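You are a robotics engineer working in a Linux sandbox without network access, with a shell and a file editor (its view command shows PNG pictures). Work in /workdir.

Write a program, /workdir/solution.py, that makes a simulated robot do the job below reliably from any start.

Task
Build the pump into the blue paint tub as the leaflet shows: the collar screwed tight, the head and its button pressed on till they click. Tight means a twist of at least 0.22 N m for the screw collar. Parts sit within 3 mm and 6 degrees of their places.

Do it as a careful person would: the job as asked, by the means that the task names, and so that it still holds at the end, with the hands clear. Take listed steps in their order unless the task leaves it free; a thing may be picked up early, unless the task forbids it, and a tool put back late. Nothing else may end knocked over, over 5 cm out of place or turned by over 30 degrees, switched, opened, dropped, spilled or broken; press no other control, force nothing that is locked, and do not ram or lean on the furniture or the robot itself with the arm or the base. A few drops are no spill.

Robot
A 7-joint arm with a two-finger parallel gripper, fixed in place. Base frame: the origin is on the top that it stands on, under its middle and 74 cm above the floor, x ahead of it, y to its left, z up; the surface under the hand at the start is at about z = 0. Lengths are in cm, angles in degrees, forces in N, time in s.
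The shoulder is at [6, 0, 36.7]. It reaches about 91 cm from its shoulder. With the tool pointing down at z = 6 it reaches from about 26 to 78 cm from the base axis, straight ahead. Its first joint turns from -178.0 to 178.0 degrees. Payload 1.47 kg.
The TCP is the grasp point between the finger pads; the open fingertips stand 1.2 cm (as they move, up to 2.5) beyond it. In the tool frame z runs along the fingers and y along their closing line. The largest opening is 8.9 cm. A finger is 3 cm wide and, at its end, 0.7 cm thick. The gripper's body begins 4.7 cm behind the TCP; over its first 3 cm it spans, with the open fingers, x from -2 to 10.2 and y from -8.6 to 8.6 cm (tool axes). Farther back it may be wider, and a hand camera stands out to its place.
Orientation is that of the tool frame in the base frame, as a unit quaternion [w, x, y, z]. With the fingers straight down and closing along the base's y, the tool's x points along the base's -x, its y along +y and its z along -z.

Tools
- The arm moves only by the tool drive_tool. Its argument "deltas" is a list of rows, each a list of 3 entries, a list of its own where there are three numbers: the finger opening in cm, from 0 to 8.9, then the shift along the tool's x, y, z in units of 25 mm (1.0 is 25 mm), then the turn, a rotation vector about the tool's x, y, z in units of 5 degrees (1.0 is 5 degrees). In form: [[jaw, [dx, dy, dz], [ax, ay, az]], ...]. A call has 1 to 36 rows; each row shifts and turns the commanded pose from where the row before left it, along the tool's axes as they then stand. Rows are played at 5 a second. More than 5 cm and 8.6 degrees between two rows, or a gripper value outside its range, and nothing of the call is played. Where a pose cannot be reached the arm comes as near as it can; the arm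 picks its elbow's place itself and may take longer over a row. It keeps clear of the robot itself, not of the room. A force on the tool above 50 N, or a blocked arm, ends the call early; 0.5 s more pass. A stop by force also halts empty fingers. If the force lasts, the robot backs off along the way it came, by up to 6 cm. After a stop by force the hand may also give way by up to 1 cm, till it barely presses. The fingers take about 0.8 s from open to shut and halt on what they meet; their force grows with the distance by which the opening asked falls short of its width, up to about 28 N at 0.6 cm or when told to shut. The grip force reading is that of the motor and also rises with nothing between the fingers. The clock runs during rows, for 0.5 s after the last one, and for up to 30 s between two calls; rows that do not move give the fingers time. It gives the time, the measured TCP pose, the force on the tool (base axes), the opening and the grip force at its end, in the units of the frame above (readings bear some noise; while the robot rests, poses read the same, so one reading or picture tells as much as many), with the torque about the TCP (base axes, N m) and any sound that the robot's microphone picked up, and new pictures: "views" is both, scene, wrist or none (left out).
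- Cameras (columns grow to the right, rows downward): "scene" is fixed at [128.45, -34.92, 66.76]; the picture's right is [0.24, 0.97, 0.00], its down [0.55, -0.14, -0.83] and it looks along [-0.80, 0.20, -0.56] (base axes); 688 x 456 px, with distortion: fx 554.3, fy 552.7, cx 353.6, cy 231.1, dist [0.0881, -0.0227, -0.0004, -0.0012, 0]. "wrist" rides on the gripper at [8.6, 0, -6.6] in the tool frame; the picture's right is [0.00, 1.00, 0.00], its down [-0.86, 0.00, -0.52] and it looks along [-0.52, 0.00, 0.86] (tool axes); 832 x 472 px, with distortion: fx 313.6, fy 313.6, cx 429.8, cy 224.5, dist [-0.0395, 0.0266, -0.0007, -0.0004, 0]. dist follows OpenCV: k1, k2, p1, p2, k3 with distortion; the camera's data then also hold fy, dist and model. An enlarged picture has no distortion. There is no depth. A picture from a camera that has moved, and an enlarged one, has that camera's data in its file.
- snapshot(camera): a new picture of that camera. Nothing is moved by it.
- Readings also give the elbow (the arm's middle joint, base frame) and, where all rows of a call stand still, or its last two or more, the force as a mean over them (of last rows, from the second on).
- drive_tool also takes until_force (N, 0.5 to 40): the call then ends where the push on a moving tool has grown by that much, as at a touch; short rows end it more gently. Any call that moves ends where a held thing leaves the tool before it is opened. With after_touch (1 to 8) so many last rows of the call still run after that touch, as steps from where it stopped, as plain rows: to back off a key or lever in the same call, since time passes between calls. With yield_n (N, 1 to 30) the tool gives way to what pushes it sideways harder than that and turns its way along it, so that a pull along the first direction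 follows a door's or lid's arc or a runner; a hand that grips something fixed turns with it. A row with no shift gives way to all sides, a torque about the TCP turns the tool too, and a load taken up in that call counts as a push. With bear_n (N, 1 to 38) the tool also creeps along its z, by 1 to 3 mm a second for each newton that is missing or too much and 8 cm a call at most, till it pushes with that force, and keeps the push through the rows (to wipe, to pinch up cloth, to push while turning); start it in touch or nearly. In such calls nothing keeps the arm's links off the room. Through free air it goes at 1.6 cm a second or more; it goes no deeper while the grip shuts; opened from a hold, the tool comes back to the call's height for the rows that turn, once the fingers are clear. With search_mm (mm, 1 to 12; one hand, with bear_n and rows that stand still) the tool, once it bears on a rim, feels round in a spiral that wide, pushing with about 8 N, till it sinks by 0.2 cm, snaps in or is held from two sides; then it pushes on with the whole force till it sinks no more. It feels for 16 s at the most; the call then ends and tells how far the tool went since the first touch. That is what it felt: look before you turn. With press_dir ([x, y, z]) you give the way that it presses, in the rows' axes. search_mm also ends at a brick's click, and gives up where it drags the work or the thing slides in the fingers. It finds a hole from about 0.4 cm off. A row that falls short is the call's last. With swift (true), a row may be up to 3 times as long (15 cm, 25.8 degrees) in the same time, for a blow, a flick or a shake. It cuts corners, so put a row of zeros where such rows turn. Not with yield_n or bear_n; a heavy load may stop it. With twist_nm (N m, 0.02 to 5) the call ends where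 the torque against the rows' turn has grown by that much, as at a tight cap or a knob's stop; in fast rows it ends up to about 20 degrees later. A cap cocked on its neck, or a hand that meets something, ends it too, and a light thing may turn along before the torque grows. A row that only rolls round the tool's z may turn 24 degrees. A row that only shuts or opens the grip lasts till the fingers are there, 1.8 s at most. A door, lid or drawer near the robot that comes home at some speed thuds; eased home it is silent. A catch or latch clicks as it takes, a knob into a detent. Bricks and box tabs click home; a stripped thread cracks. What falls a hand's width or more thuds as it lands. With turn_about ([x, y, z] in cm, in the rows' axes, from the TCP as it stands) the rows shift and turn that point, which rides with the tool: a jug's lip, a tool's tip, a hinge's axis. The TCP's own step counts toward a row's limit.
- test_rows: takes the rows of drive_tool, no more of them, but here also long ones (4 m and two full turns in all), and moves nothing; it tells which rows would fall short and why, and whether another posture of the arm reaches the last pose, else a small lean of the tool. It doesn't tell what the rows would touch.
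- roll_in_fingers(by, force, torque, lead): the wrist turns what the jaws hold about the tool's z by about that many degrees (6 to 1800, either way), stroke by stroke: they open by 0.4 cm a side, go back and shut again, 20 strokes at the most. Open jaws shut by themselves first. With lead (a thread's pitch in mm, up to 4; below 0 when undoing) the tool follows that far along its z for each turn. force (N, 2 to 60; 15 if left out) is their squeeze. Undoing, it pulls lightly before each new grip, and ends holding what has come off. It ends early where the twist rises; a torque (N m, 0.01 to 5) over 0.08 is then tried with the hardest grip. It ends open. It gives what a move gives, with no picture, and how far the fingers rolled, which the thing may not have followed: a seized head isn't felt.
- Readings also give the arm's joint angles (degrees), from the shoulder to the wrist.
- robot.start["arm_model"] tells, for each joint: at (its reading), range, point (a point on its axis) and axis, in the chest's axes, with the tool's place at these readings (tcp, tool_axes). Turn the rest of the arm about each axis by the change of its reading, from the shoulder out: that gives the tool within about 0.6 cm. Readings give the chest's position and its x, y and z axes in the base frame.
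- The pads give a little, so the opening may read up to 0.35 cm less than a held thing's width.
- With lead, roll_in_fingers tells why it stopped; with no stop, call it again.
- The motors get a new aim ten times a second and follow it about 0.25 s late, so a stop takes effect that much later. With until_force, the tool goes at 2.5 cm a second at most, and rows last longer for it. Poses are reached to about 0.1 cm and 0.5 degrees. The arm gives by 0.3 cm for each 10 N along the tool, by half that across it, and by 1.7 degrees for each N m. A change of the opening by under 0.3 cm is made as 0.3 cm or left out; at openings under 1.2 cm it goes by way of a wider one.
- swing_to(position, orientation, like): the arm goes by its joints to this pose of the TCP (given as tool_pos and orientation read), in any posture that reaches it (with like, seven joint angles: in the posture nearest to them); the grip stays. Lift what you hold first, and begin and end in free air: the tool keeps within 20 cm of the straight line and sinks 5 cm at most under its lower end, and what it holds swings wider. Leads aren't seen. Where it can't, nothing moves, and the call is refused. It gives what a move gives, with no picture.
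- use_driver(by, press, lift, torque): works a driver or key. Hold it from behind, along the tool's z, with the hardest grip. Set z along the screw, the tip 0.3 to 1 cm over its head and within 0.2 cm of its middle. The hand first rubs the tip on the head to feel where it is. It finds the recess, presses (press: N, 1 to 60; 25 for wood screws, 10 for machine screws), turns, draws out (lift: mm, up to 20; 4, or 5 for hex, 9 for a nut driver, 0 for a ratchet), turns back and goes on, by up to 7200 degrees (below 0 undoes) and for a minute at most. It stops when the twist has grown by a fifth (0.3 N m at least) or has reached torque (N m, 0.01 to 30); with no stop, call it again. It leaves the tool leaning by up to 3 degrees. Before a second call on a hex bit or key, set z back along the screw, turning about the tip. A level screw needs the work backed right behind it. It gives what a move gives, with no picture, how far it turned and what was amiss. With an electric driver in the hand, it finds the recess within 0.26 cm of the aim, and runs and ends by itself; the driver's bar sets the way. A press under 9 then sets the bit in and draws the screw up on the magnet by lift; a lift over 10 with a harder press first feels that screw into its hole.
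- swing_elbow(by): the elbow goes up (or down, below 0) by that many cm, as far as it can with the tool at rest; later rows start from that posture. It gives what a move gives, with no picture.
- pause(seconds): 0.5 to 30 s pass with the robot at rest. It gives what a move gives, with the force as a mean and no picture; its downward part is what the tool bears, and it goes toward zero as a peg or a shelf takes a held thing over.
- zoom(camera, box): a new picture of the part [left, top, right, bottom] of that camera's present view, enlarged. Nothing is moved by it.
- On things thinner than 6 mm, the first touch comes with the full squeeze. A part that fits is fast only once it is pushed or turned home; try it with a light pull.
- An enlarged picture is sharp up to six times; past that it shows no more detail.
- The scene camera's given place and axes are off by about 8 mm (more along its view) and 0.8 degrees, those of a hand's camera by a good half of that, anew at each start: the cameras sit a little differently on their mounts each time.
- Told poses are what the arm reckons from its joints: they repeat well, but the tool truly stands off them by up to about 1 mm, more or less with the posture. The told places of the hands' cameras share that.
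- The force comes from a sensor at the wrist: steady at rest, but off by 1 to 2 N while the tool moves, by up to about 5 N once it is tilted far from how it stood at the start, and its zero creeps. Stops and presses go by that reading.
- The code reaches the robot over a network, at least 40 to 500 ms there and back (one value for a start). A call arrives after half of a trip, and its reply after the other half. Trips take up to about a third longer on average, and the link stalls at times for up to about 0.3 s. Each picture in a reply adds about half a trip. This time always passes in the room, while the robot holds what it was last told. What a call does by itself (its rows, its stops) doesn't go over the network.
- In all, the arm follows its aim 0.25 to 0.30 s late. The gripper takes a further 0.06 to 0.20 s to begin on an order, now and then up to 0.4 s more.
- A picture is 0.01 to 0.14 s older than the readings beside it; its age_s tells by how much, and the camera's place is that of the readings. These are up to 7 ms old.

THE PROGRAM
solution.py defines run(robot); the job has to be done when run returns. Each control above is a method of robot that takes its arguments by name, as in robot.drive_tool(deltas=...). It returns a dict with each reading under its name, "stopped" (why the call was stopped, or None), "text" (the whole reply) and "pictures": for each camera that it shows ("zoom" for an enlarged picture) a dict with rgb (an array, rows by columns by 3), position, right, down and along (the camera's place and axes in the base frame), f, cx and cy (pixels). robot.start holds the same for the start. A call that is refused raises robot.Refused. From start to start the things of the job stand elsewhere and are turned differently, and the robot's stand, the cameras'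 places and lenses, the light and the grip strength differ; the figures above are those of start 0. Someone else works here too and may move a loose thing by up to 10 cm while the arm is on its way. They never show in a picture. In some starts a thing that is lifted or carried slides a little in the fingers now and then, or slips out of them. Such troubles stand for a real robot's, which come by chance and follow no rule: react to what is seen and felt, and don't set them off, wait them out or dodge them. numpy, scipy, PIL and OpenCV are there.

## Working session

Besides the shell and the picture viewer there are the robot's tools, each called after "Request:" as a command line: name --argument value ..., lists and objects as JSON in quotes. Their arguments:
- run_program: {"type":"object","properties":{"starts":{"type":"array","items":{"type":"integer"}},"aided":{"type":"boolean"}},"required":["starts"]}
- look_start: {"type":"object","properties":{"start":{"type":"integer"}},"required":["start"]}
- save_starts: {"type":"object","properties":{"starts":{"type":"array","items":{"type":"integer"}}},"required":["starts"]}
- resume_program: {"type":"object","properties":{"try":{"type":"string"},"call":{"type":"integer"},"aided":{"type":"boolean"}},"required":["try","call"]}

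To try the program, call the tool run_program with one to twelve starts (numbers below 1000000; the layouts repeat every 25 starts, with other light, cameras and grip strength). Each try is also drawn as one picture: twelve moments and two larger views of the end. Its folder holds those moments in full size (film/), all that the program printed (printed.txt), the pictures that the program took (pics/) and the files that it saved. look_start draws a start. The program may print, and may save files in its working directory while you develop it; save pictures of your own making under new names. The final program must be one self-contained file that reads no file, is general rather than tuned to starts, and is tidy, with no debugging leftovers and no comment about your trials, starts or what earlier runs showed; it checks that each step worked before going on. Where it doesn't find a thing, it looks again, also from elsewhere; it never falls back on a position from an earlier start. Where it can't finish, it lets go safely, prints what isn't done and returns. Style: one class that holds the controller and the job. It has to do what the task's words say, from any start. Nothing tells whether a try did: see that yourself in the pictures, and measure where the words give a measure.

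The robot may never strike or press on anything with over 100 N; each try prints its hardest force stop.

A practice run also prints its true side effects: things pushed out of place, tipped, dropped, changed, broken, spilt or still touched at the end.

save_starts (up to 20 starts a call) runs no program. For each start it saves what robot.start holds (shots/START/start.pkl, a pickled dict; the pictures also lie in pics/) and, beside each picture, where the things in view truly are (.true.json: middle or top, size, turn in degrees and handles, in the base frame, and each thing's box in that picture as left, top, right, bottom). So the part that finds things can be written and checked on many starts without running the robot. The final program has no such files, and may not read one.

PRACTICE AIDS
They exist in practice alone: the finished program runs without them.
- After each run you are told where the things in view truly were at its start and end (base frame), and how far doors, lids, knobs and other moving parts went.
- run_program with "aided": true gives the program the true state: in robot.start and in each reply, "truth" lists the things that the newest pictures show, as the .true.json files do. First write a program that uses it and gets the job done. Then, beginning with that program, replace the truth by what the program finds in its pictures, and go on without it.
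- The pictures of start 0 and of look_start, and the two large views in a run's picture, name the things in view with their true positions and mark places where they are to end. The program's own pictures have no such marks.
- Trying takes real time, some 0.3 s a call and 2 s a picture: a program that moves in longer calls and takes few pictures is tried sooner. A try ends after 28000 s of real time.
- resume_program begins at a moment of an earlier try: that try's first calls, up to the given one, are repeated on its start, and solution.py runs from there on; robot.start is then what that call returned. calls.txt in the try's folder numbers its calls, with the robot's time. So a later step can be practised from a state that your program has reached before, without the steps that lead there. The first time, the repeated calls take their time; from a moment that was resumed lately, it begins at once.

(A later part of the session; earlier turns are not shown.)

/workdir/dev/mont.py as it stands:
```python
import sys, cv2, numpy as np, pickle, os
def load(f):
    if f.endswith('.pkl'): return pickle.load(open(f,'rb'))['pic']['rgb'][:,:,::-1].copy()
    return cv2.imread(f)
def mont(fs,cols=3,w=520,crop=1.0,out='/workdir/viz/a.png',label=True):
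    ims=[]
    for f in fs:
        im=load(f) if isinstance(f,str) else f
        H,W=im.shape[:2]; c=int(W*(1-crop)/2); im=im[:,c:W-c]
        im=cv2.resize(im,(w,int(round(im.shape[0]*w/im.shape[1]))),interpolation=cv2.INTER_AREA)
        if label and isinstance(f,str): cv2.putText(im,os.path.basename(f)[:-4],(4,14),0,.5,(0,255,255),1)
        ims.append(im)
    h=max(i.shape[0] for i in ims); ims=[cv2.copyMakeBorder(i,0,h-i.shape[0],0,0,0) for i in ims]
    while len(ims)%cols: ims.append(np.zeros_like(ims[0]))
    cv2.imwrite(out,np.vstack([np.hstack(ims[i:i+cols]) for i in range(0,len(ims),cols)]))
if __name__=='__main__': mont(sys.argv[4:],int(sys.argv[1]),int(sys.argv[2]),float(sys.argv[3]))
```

```bash
cd /workdir
for s in 0 1 5 10; do echo "== $s"; grep -E "survey|^    [a-z]|^[a-z]+: |refound|NOT SEATED|REGRASP|STOPPED" runs/016_start$s/printed.txt | cut -c1-170 | head -14; grep -c REFUSED runs/016_start$s/printed.txt; done; cat runs/016_start*/printed.txt | grep REFUSED | cut -c45- | sort -u | shuf -n 14 --random-source=/workdir/dev/pump.py; python - <<'E'
import pickle
print(pickle.load(open('/workdir/shots/5/start.pkl','rb'))['arm_model']['range'])
E
```

```text
== 0
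[30|35|72] survey 4 views; mounts [-0.43  0.38  0.25  0.09  0.3  -0.26] [ 0.29  0.53 -0.72  0.28  0.42 -0.37]
    tub err [0.1  0.03 0.01] lean 0/0
    leaflet err [ 0.44 -0.48 -0.05] lean 0/0 yaw -0.5
barrel: the barrel is no longer where it was
barrel: the barrel is no longer where it was
barrel: the barrel is no longer where it was
barrel: the barrel is no longer where it was
spring: the spring can't be gripped where it lies
collar: the collar is no longer where it was
collar: the collar is no longer where it was
   STOPPED roll_in_fingers the twist at the wrist rose to the torque asked for
sleeve: no clear way for the arm
button: the button is no longer where it was
[649|921|1332] tub refound err [-0.48 -0.22  0.01] lean 0/0
0
== 1
[31|41|79] survey 4 views; mounts [ 0.84 -0.07  0.11 -0.03  0.49  0.67] [-0.5   0.92 -1.31 -0.29 -0.38 -0.01]
    tub err [0.2  0.02 0.02] lean 0/0
   STOPPED roll_in_fingers the twist at the wrist rose to the torque asked for
0
== 5
[32|41|77] survey 4 views; mounts [ 0.03 -0.15 -0.2  -0.08 -0.06  0.33] [-0.26  0.57 -0.54  0.65 -0.32 -0.09]
    tub err [-0.09 -0.08  0.07] lean 0/0
barrel: the barrel is no longer where it was
   STOPPED swing_to the held thing left the tool; the commanded pose is now the measured one
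spring: the arm was stopped on its way (the held thing left the tool; the commanded pose is now the measured one)
spring: no clear way for the arm
spring: no clear way for the arm
collar: the collar was not found
   STOPPED roll_in_fingers the arm has no room for the strokes
collar: no clear way for the arm
collar: no clear way for the arm
collar: no clear way for the arm
    try: b.build(); print(b.stamp(),'DONE')
    raise Setback(f"the {name} is not built in")
49
== 10
[28|40|72] survey 3 views; mounts [ 0.46 -0.13  0.43 -0.09  0.27  0.08] [-0.35  0.91  0.65 -0.54 -0.24 -0.17]
    tub err [0.12 0.09 0.16] lean 0/0
barrel: no clear way for the arm
barrel: no clear way for the arm
collar: no clear way for the arm
collar: no clear way for the arm
collar: no clear way for the arm
collar: no clear way for the arm
collar: no clear way for the arm
    try: b.build(); print(b.stamp(),'DONE')
    raise Setback(f"the {name} is not built in")
5
othing [108.  21.   4.  77.  13.  69. -61.] [129.  -4.   0. 105.  13.  69. -55.] [-29.  36.  45.]
othing [  85.   20.    1.   70.   11.  101. -134.] [ 116.   62.    0.   72.   53.   73. -133.] [-36.  46.   8.]
othing [ 86.   8.   7.  80.   6.  82. -26.] [142.  20.  -0.  75. -11.  73.  45.] [-41.  41.  45.]
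othing [108.  21.   4.  77.  13.  69. -61.] [126.   5.   0.  94.  16.  77. -77.] [-30.  38.  45.]
othing [  85.   20.    1.   70.   11.  101. -134.] [ 121.   53.    0.   81.   46.   63. -126.] [-37.  45.  11.]
othing [ 86.   8.   7.  80.   6.  82. -26.] [130.  17.   0.  80.   9.  69. -33.] [-36.  46.  45.]
othing [108.  21.   4.  77.  13.  69. -61.] [157.  -7.   0. 109.   7.  63. -26.] [-41.  18.  45.]
othing [ 74. -28.   2. 126.   6.  72. -27.] [141. -12.   0. 113.  16.  77. -83.] [-31.  22.  45.]
othing [103.  33.   3.  65.  16.  59. -40.] [141.  13.   0.  85.  14.  75. -62.] [-42.  32.  45.]
othing [103.  33.   3.  65.  16.  59. -40.] [128.   2.   0. 105.  29.  67. -82.] [-33.  35.  42.]
othing [108.  21.   4.  77.  13.  69. -61.] [149.   7.   0.  92.  16.  77. -74.] [-43.  22.  45.]
othing [ 74. -28.   2. 126.   6.  72. -27.] [ 140.   -3.    0.  102.   16.   84. -102.] [-33.  24.  45.]
othing [108.  21.   4.  77.  13.  69. -61.] [149.  -4.  -0. 106. -13.  68.  53.] [-35.  29.  45.]
othing [ 86.   8.   7.  80.   6.  82. -26.] [124.  40.   0.  43.  16.  93. -75.] [-36.  50.  45.]
[[-175.0, 175.0], [-116.0, 118.0], [-175.0, 175.0], [-3.0, 181.0], [-175.0, 175.0], [-95.0, 178.0], [-175.0, 175.0]]
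```

```bash
cd /workdir/runs; python ../dev/mont.py 3 520 1 $(ls 016_start10/v*_loc_collar_0.jpg | head -2) $(ls 016_start5/v*_loc_collar_0.jpg | head -1) $(ls 016_start0/v*_pick_button_0.jpg | head -1) 016_start0/v*_bore_0.jpg 016_start0/v*_seat_ball_0.jpg 016_start0/v*_seat_spring_0.jpg 016_start10/v*_bore_0.jpg 016_start10/v*_seat_ball_0.jpg
```

```text
(no output)
```

View /workdir/viz/a.png

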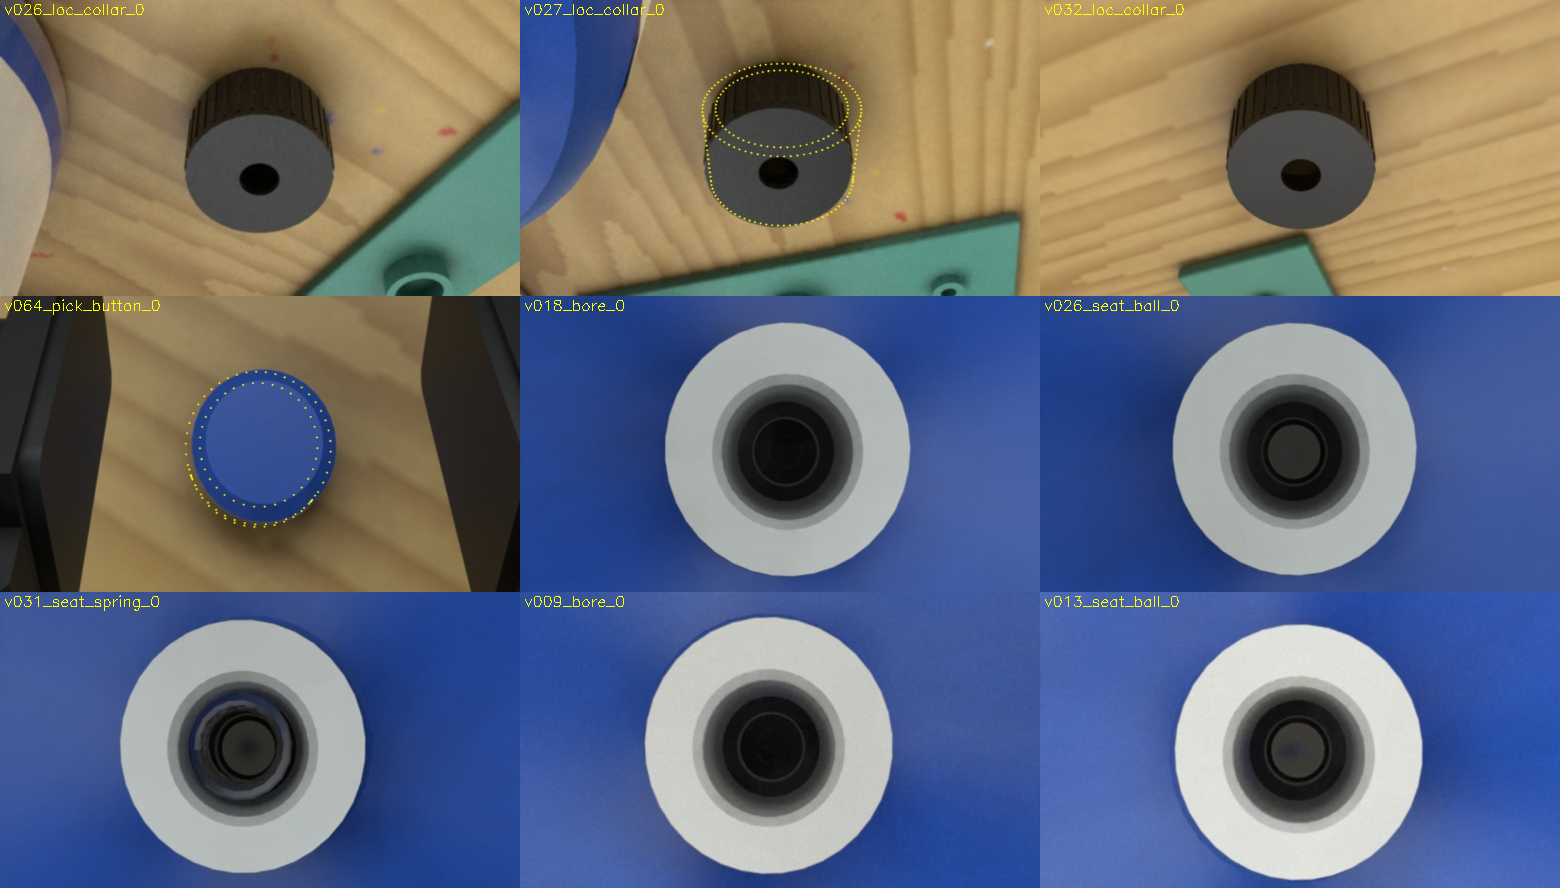

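```bash
cd /workdir; ls; ls dev runs; wc -l dev/p*.py dev/log.py
```

```text
dev
pics
runs
shots
solution.py
start0
viz
dev:
__pycache__
aid.py
build.py
d1.py
d2.py
e1.py
e2.py
e3.py
e4.py
fit0.py
gv.py
hd.py
kin0.py
lib.py
log.py
mont.py
mounts.pkl
ov.py
p0_head.py
p1_geo.py
p2_shapes.py
p3_class.py
p4_arm.py
p5_see.py
p5_spot.py
p6_plan.py
p7_look.py
p8_job.py
pump.py
survey0.py
sv.py
t1.py
t10.py
t11.py
t12.py
t2.py
t3.py
t4.py
t5.py
t6.py
t7.py
t8.py
t9.py

runs:
002_start0
003_start15
004_start15
005_start9
006_start14
007_start9
008_start0
008_start1
008_start2
008_start3
008_start4
008_start5
008_start6
008_start7
008_start8
008_start9
009_start10
009_start11
009_start12
009_start13
009_start14
009_start15
009_start16
009_start17
009_start18
009_start19
010_start14
011_start14
012_start14
013_start14
014_start14
015_start14
016_start0
016_start1
016_start10
016_start5
    12 dev/p0_head.py
    59 dev/p1_geo.py
   110 dev/p2_shapes.py
    23 dev/p3_class.py
   170 dev/p4_arm.py
   264 dev/p5_see.py
   159 dev/p5_spot.py
   140 dev/p6_plan.py
   207 dev/p7_look.py
   330 dev/p8_job.py
  1474 dev/pump.py
    92 dev/log.py
  3040 total
```

```bash
cd /workdir/dev; cat p0_head.py p1_geo.py p2_shapes.py p3_class.py
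```

```text
"""Builds the paint pump into the blue tub, in the order of the leaflet.

Lengths are in cm, angles in degrees and forces in N. A pose is a 4 x 4 matrix in the base frame.
A part's own frame has its origin under its middle and its z along its axis, upward as it is built in.
"""
import itertools

import cv2
import numpy as np
from scipy.spatial.transform import Rotation

UP = np.array([0.0, 0.0, 1.0])


def unit(v):
    return v / np.maximum(np.linalg.norm(v, axis=-1, keepdims=True), 1e-12)


def pose(shift=(0, 0, 0), turn=(0, 0, 0)):
    """The pose (or poses) that turns by a rotation vector (degrees) and then shifts."""
    shift, turn = np.broadcast_arrays(np.asarray(shift, float), np.asarray(turn, float))
    matrix = np.tile(np.eye(4), shift.shape[:-1] + (1, 1))
    matrix[..., :3, :3] = Rotation.from_rotvec(np.radians(turn).reshape(-1, 3)).as_matrix().reshape(*turn.shape, 3)
    matrix[..., :3, 3] = shift
    return matrix


def spin(angle):
    return pose(turn=np.multiply.outer(angle, UP))


def raised(frame, height):
    return pose(np.multiply.outer(height, UP)) @ frame


def moved(frame, points):
    """Points of a frame (or of many frames) in the outer frame."""
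    return points @ np.swapaxes(frame[..., :3, :3], -1, -2) + frame[..., None, :3, 3]


def turn_between(first, second):
    """The rotation vector (degrees, outer axes) that takes the first frame's axes to the second's."""
    change = second[..., :3, :3] @ np.swapaxes(first[..., :3, :3], -1, -2)
    return np.degrees(Rotation.from_matrix(change).as_rotvec())


def heading(vector):
    return np.degrees(np.arctan2(vector[..., 1], vector[..., 0]))


def lean_of(frame):
    """The angle between a frame's z and the vertical."""
    return np.degrees(np.arccos(np.clip(frame[..., 2, 2], -1, 1)))


def wrapped(angle):
    return (angle + 180) % 360 - 180


def level(angle):
    return np.stack([np.cos(np.radians(angle)), np.sin(np.radians(angle)), 0.0 * angle], -1)


def hand_frame(yaw, tilt, place=(0, 0, 0)):
    """The tool pointing down with its camera toward yaw; a tilt above 0 lifts the camera's side."""
    return pose(place) @ spin(yaw) @ pose(turn=np.multiply.outer(tilt, [0, -1, 0])) @ pose(turn=(180, 0, 0))


def fingertip(opening):
    """How far the fingertips stand beyond the TCP."""
    return np.sqrt(30.25 - (opening / 2 - 0.9) ** 2) - 2.99


def lathe(profile, frame=None, smooth=()):
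    """A solid of revolution from its (radius, height) outline; smooth lists corners that show no edge."""
    profile = np.array(profile, float)
    size = np.round((profile.max(0) + [1, 2]) / GRAIN).astype(int)
    inside = np.zeros(size[::-1], np.uint8)
    cv2.fillPoly(inside, [np.round((profile + [0, 1]) / GRAIN * 16).astype(np.int32)], 1, shift=4)
    depth = cv2.distanceTransform(1 - inside, cv2.DIST_L2, 5) - cv2.distanceTransform(inside, cv2.DIST_L2, 5)
    return dict(profile=profile, smooth=smooth, depth=depth * GRAIN, frame=pose() if frame is None else frame)


def rod(radius, length, frame):
    return lathe([(0, 0), (radius, 0), (radius, length), (0, length)], frame)


def prism(section, half):
    """A convex (y, z) outline, counterclockwise, drawn out from x = -half to half."""
    section = np.array(section, float)
    side = unit(np.roll(section, -1, 0) - section)
    return dict(section=section, half=half, normals=side[:, ::-1] * [1, -1], frame=pose())


def slab(half, y_from, y_to, z_from, z_to):
    return prism([(y_from, z_from), (y_to, z_from), (y_to, z_to), (y_from, z_to)], half)


def tube(outer, inner, length, y):
    return lathe([(0, 0), (outer, 0), (outer, length), (inner, length), (inner, 0.1), (0, 0.1)], pose((0, y, PLATE)))


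GRAIN = 0.025
PLATE = 0.8
ON_PEG = 3.95
SHAPES = {
    "tub": [lathe([(0, 0), (7, 0), (7, 11.2), (6.4, 12.3), (2.15, 13.2), (2.15, 15), (1.65, 15), (1.65, 2), (0, 2)],
                  smooth=(1, 4, 7))],
    "barrel": [lathe([(0, 0), (0.48, 0), (0.6, 0.25), (0.6, 4.45), (1.1, 4.95), (1.1, 6.05), (1.45, 6.65),
                      (1.45, 13.48), (2.1, 13.48), (2.1, 13.9), (1.38, 13.9), (1.2, 13.7), (1.2, 6.9), (0, 6.9)],
                     smooth=(2, 12))],
    "ball": [lathe([(0.65 * np.sin(a), 0.65 - 0.65 * np.cos(a)) for a in np.linspace(0, np.pi, 13)])],
    "spring": [lathe([(0.82, 0), (1.02, 0), (1.02, 3.92), (0.82, 3.92), (0.82, 0)], smooth=(0, 4))],
    "piston": [lathe([(0, 0), (0.95, 0), (1.1, 0.15), (1.1, 1.45), (0.6, 1.45), (0.6, 8.35), (0.45, 8.53), (0, 8.53)],
                     smooth=(1, 4, 5))],
    "bush": [lathe([(0.65, 0), (0.97, 0), (1.14, 0.25), (1.14, 1.2), (1.85, 1.2), (1.85, 2), (0.65, 2), (0.65, 0)],
                   smooth=(2, 7))],
    "collar": [lathe([(2.25, 0), (2.7, 0), (2.7, 3), (0.74, 3), (0.74, 2.7), (2.25, 2.7), (2.25, 0)],
                     smooth=(4, 5, 6))],
    "sleeve": [lathe([(0.67, 0), (1.2, 0), (1.2, 2.6), (0.67, 2.6), (0.67, 0)], smooth=(4,))],
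    "head": [lathe([(0, 1.4), (0.65, 1.4), (0.65, 0), (1.2, 0), (1.2, 1.8), (1.9, 1.8), (1.9, 3.6), (1.02, 3.6),
                    (1.02, 2.9), (0, 2.9)], smooth=(1, 8)),
             rod(0.5, 5.47, pose((1.5, 0, 2.47), (0, 94.1, 0))), rod(0.5, 1.5, pose((6.96, 0, 2.08), (0, 145, 0)))],
    "button": [lathe([(0, 0), (0.95, 0), (0.95, 0.7), (1.5, 0.7), (1.5, 1.41), (1.2, 1.7), (0, 1.7)])],
    "well rack": [slab(3.5, -11.5, 11.5, 0, PLATE), tube(1.15, 0.7, 4.0, 8), tube(1.7, 1.25, 1.2, 0),
                  tube(0.9, 0.4, 0.7, -8)],
    "peg rack": [slab(3.5, -11.5, 11.5, 0, PLATE), rod(0.55, 4.5, pose((0, 8, PLATE))),
                 rod(0.55, 1.2, pose((0, 0, PLATE))), rod(0.75, 1.2, pose((0, -8, PLATE)))],
    "leaflet": [prism([(-9.65, 0.3), (-9.15, 0), (5.9, 26.2), (5.4, 26.5)], 21), slab(21, -9, 9.65, 0, 0.3)],
    "wall": [slab(150, 9.65, 60, -1, 150)],
    "stand": [slab(14.5, -15, 21.5, 7, 10), rod(12, 7, pose()), rod(3.5, 90, pose((-10, 16.6, 10)))],
}
RACKS = ("well rack", "peg rack")
STEPS = ("barrel", "ball", "spring", "piston", "bush", "collar", "sleeve", "head", "button")
# For each part: its width where it is gripped, the heights between which it has that width, and the heights
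# between which the fingers have to stay for it to go into its place.
GRIPS = {
    "barrel": (2.9, (6.65, 13.48), (8.0, 13.3)),
    "ball": (1.3, (0.55, 0.75), (0.0, 99)),
    "spring": (2.04, (0, 3.92), (1.6, 99)),
    "piston": (1.2, (1.45, 8.35), (4.0, 99)),
    "bush": (3.7, (1.2, 2.0), (0.8, 99)),
    "collar": (5.4, (0, 3.0), (0.8, 99)),
    "sleeve": (2.4, (0, 2.6), (0.5, 99)),
    "head": (3.8, (1.8, 3.6), (1.0, 99)),
    "button": (3.0, (0.7, 1.41), (0.78, 99)),
}
# For each part: the height at which it comes to rest when put in, that of the rim under the fingers, and that of
# the top of what is built by then.
LEVELS = {
    "barrel": (1.52, 15.0, 15.0), "ball": (6.65, 15.45, 15.45), "spring": (8.55, 15.45, 15.45),
    "piston": (12.5, 15.45, 15.45), "bush": (14.22, 15.45, 21.05), "collar": (14.6, 13.3, 21.05),
    "sleeve": (16.6, 16.6, 21.05), "head": (20.1, 19.2, 21.05), "button": (22.6, 23.2, 23.25),
}
FASTENED = {"collar": 13.6, "head": 19.6, "button": 22.5}
LABEL_HALF = 84
TIGHT = 0.3
HARDEST = 45
SPREAD = 1.6
RISE = 6.0
HOVER = 2.0
# Colours as ranges of red and of blue against green, and of lightness: logarithms, with the table's wood as zero.
COLOURS = {
    "wood": ((-0.09, 0.1), (-0.17, 0.14), (-1, 1)),
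    "white": ((-0.34, -0.08), (0.2, 0.58), (-0.15, 3)),
    "paper": ((-0.4, -0.05), (0.2, 0.7), (-0.6, 3)),
    "grey": ((-0.34, -0.1), (0.25, 0.62), (-0.7, 0.15)),
    "black": ((-0.4, 0.15), (-0.2, 0.65), (-6, -0.55)),
    "steel": ((-0.32, -0.04), (0.12, 0.55), (-6, 3)),
    "blue": ((-3, -0.1), (0.65, 4), (-6, 3)),
    "red": ((0.4, 4), (-2, 2), (-6, 3)),
    "yellow": ((-0.15, 0.25), (-5, -0.3), (-1, 3)),
    "green": ((-1.5, -0.42), (0.05, 0.6), (-2, 3)),
}
# For each thing: its colour, its thickness, and the angles of its axis from the vertical at which it can rest.
LOOKS = {
    "tub": ("blue", 12, (0,)), "well rack": ("green", 7, (0,)), "peg rack": ("green", 7, (0,)),
    "barrel": ("white", 2.9, (84.6,)), "head": ("white", 3.8, (0, 90, 180, 270)), "collar": ("black", 5, (0, 90, 180)),
    "bush": ("grey", 3.5, (0, 53, 180)), "piston": ("yellow", 1.6, (0, 94)), "sleeve": ("red", 2.4, (0, 90)),
    "button": ("blue", 2.8, (0, 180)), "spring": ("steel", 2.2, (0, 90)), "ball": ("steel", 1.3, (0,)),
}


class Setback(Exception):
    """A step went wrong in a way that a new look and a new attempt may mend."""


class PumpBuilder:
    """Finds the parts, moves the arm and builds the pump."""

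    def __init__(self, robot):
        self.robot = robot
        self.mounts = {"wrist": pose(), "scene": pose()}
        self.things = {"stand": pose()}
        self.held = None
        self.hold = pose()
        self.model = {key: np.array(value, float) for key, value in robot.start["arm_model"].items()}
        self.chest = pose(robot.start["chest position"])
        self.built, self.tried, self.sights, self.overviews = ["tub"], [], [], []
        self.label, self.clicked, self.near_seat, self.zero, self.lost = 0.0, False, False, np.zeros(3), {}
        self.note(robot.start)
        self.cameras = {camera: self.view_of(camera, picture) for camera, picture in robot.start["pictures"].items()}
        self.cameras["wrist"]["told"] = np.linalg.inv(self.tool) @ self.cameras["wrist"]["told"]
        self.opening = min(self.reading["gripper_width"], 8.9)
```

```bash
cd /workdir/dev; cat p4_arm.py
```

```text
    # The arm's geometry

    def chain(self, angles):
        """For sets of joint angles: the tool's pose, and a point on each joint's axis and that axis."""
        frame = np.tile(self.chest, (len(angles), 1, 1))
        points, axes = [], []
        for point, axis, change in zip(self.model["point"], unit(self.model["axis"]), (angles - self.model["at"]).T):
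            points.append(frame[:, :3, :3] @ point + frame[:, :3, 3])
            axes.append(frame[:, :3, :3] @ axis)
            frame = frame @ pose(point, np.outer(change, axis)) @ pose(-point)
        tool = pose(self.model["tcp"])
        tool[:3, :3] = Rotation.from_matrix(self.model["tool_axes"].T).as_matrix()
        return frame @ tool, np.stack(points, 1), np.stack(axes, 1)

    def postures(self, frames, seed=None):
        """Joint angles for tool poses, with the elbow up, and for each a cost that is infinite if out of reach."""
        low, high = (self.model["range"] + [8, -8]).T
        low[3] = 34
        if seed is None:
            swivel = heading(frames[:, :3, 3] - 25 * frames[:, :3, 2] - self.model["point"][0])
            roll = wrapped(swivel - heading(frames[:, :3, 1]) - 90)
            seed = np.c_[swivel, np.tile([20, 0, 100, 0, 60], (len(frames), 1)), roll]
        angles = np.broadcast_to(seed, (len(frames), 7)).astype(float)
        for _ in range(16):
            tool, points, axes = self.chain(angles)
            miss = np.c_[frames[:, :3, 3] - tool[:, :3, 3], 0.4 * turn_between(tool, frames)]
            effect = np.concatenate([np.radians(np.cross(axes, tool[:, None, :3, 3] - points)), 0.4 * axes], 2)
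            back = np.clip(angles, low, high) - angles
            stiffness = np.where(back != 0, 1.0, 2e-4)
            stiffness[:, 2], back[:, 2] = 2e-4, -angles[:, 2]
            system = effect @ np.swapaxes(effect, 1, 2) + stiffness[:, None] * np.eye(7)
            step = np.linalg.solve(system, effect @ miss[..., None] + (stiffness * back)[..., None])[..., 0]
            angles = angles + step / np.maximum(1, abs(step).max(1, keepdims=True) / 25)
        reached = (np.linalg.norm(miss, axis=1) < 0.3) & np.all((angles > low - 3) & (angles < high + 3), 1)
        strain = (np.maximum(0, 1 - np.minimum(angles - low, high - angles) / 25) ** 2).sum(1)
        strain += (angles[:, 2] / 40) ** 2 + 0.3 * (angles[:, 4] / 90) ** 2 + 0.2 * (angles[:, 6] / 180) ** 2
        return angles, np.where(reached, strain, np.inf)

    @staticmethod
    def hand_spheres(opening):
        """Spheres (x, y, z, radius in the tool frame) that fill the fingers, the gripper and its camera."""
        tip, half = fingertip(opening), opening / 2
        pivot, root = np.array([3.5, -9.1]), np.array([half + 2.6, tip - 6.1])
        knuckle = pivot + 0.6 * (root - pivot) + 1.2 * unit(root - pivot)[::-1] * [1, -1]
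        side = [(x, half + 0.35, tip - 0.35, 0.35) for x in (-1.15, -0.4, 0.4, 1.15)]
        side += [(x, half + 0.65, tip - back, 0.65) for x in (-0.85, 0, 0.85) for back in (1.2, 2.2, 3.2)]
        side += [(0, half + 1.3, tip - 4.7, 1.3), (0, *(root + [0.2, -0.6]), 1.5), (0, *knuckle, 1.7),
                 (0, 3, -7.8, 2.9), (0, 1.7, -11.5, 4.1), (-4.2, 1, -10.6, 2.6), (0, 4.5, -17, 3.3)]
        body = [(0, 0, -7.4, 2.7), (9.4, 0, -7.8, 2.9), (6, 0, -11, 2.4), (0, 0, -17, 5.2), (0, 0, -24, 6)]
        return np.vstack([side, np.array(side) * [1, -1, 1, 1], body])

    def shape_of(self, name):
        return self.placed(SHAPES[name], self.things[name])

    def room(self, centres, radii, skip=()):
        """For each set of spheres, the least gap to the table and the things on it (8 cm at the most)."""
        gap = np.minimum(centres[..., 2] - radii, 8.0)
        gap[(gap > 0.1) & (gap < 1.5)] = 1.5
        for name, frame in self.things.items():
            if name not in skip and name != self.held:
                centre, size = self.middle(SHAPES[name])
                local = (centres - frame[:3, 3]) @ frame[:3, :3]
                near = np.linalg.norm(local - centre, axis=-1) - size - radii < gap
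                reach = np.broadcast_to(radii, gap.shape)[near] + (0.4 if name in ("leaflet", "wall", "stand") else 0)
                gap[near] = np.minimum(gap[near], self.distance(SHAPES[name], local[near]) - reach)
        return gap.min(-1)

    def hand_room(self, frames, opening, skip=()):
        spheres = self.hand_spheres(opening)
        return self.room(moved(frames, spheres[:, :3]), spheres[:, 3], skip)

    def arm_room(self, angles):
        points = self.chain(angles)[1]
        centres = [points[:, 3], points[:, 6]] + [points[:, 3] + k * (points[:, 4] - points[:, 3]) for k in (0.3, 0.6, 0.8, 1)]
        return self.room(np.stack(centres, 1), 7.0, skip=("stand",))

    def part_room(self, name, frames, skip=()):
        """The gap between a part at these poses and all else."""
        rings = [self.skin(piece, 8) for piece in SHAPES[name]]
        points = np.vstack([np.vstack([ring, (ring[1:] + ring[:-1]) / 2]).reshape(-1, 3) for ring in rings])
        return self.room(moved(frames, points), 0.0, (name, *skip))

    def path_room(self, angles):
        frames = self.chain(angles)[0]
        gap = np.minimum(self.hand_room(frames, self.opening), self.arm_room(angles))
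        return np.minimum(gap, self.part_room(self.held, frames @ self.hold)) if self.held else gap

    # Moving

    def note(self, reply):
        self.reading = reply
        self.angles = np.array(reply["joint angles"], float)
        self.tool = pose(reply["tool_pos"])
        self.tool[:3, :3] = Rotation.from_quat(np.roll(reply["orientation"], -1)).as_matrix()
        self.clicked |= any(word in str(reply.get("heard")) for word in ("snap", "click"))
        if self.held:
            self.things[self.held] = self.tool @ self.hold
        return reply

    def rows_to(self, target, speed):
        shift, turn = target[:3, 3] - self.tool[:3, 3], turn_between(self.tool, target)
        count = int(np.ceil(max(np.linalg.norm(shift) / (speed / 5), np.linalg.norm(turn) / 6, 0.1)))
        axes = (pose(turn=np.outer(np.arange(count) / count, turn)) @ self.tool)[:, :3, :3]
        return [[self.opening, (shift @ now / count / 2.5).tolist(), (turn @ now / count / 5).tolist()] for now in axes]

    def glide(self, target, speed=10, **stops):
        """Moves the tool in a straight line at a speed (cm/s); tells whether something stopped it."""
        rows = self.rows_to(target, speed)
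        for first in range(0, len(rows), 36):
            if self.note(self.robot.drive_tool(deltas=rows[first:first + 36], **stops))["stopped"]:
                return True
        return False

    def settle(self, target):
        """Moves the tool to a pose and takes up what is left; tells whether something stopped it."""
        for _ in range(3):
            off = np.linalg.norm(target[:3, 3] - self.tool[:3, 3]), np.linalg.norm(turn_between(self.tool, target))
            if off[0] < 0.04 and off[1] < 0.3:
                break
            if self.glide(target):
                return True
        return False

    def set_fingers(self, opening):
        self.opening = float(np.clip(opening, 0, 8.9))
        self.note(self.robot.drive_tool(deltas=[[self.opening, [0, 0, 0], [0, 0, 0]]] * 2))

    def route(self, goal):
        """Postures on a clear way to a posture: straight by the joints, or with the arm raised in between."""
        def lifted(angles, by):
            return angles + by * np.array([0, -1, 0, 0, 0, np.cos(np.radians(angles[4])), 0])

        ends = self.path_room(np.array([self.angles, goal])) - 0.2
        tips = self.chain(np.array([self.angles, goal]))[0][:, :3, 3]
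        for first, second in sorted(itertools.product((0, 10, 22, 38), repeat=2), key=sum):
            stops = [lifted(angles, by) for angles, by in ((self.angles, first), (goal, second)) if by] + [goal]
            path = np.vstack([np.linspace(a, b, int(abs(b - a).max() / 2.5) + 3)
                              for a, b in zip([self.angles] + stops, stops)])
            apart = np.linalg.norm(self.chain(path)[0][:, None, :3, 3] - tips, axis=2)
            if np.all(self.path_room(path) > np.minimum(2.5, (ends + 0.1 * apart).min(1))):
                return stops
        return None

    def swing(self, stops, target):
        """Swings the arm through free air by these postures, to end at a pose; tells whether it took the moves."""
        legs = [np.linspace(a, b, int(abs(b - a)[:6].max() / 70) + 2)[1:] for a, b in zip([self.angles] + stops, stops)]
        path = np.vstack(legs)
        for angles, frame in zip(path, [*self.chain(path)[0][:-1], target]):
            turn = np.roll(Rotation.from_matrix(frame[:3, :3]).as_quat(), 1)
            try:
                self.note(self.robot.swing_to(position=frame[:3, 3].tolist(), orientation=turn.tolist(),
                                              like=angles.tolist()))
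            except self.robot.Refused:
                return False
            if self.reading["stopped"]:
                raise Setback(f"the arm was stopped on its way ({self.reading['stopped']})")
        self.note(self.robot.pause(seconds=0.5))
        return True

    def travel_to_best(self, frames, angles, cost):
        """Takes the tool to the cheapest of some poses that it has a clear way to."""
        for index in np.argsort(cost)[:min(8, np.isfinite(cost).sum())]:
            stops = self.route(angles[index])
            if stops and self.swing(stops, frames[index]):
                return
        raise Setback("no clear way for the arm")

    def travel(self, target, angles):
        self.travel_to_best([target], [angles], np.zeros(1))
```

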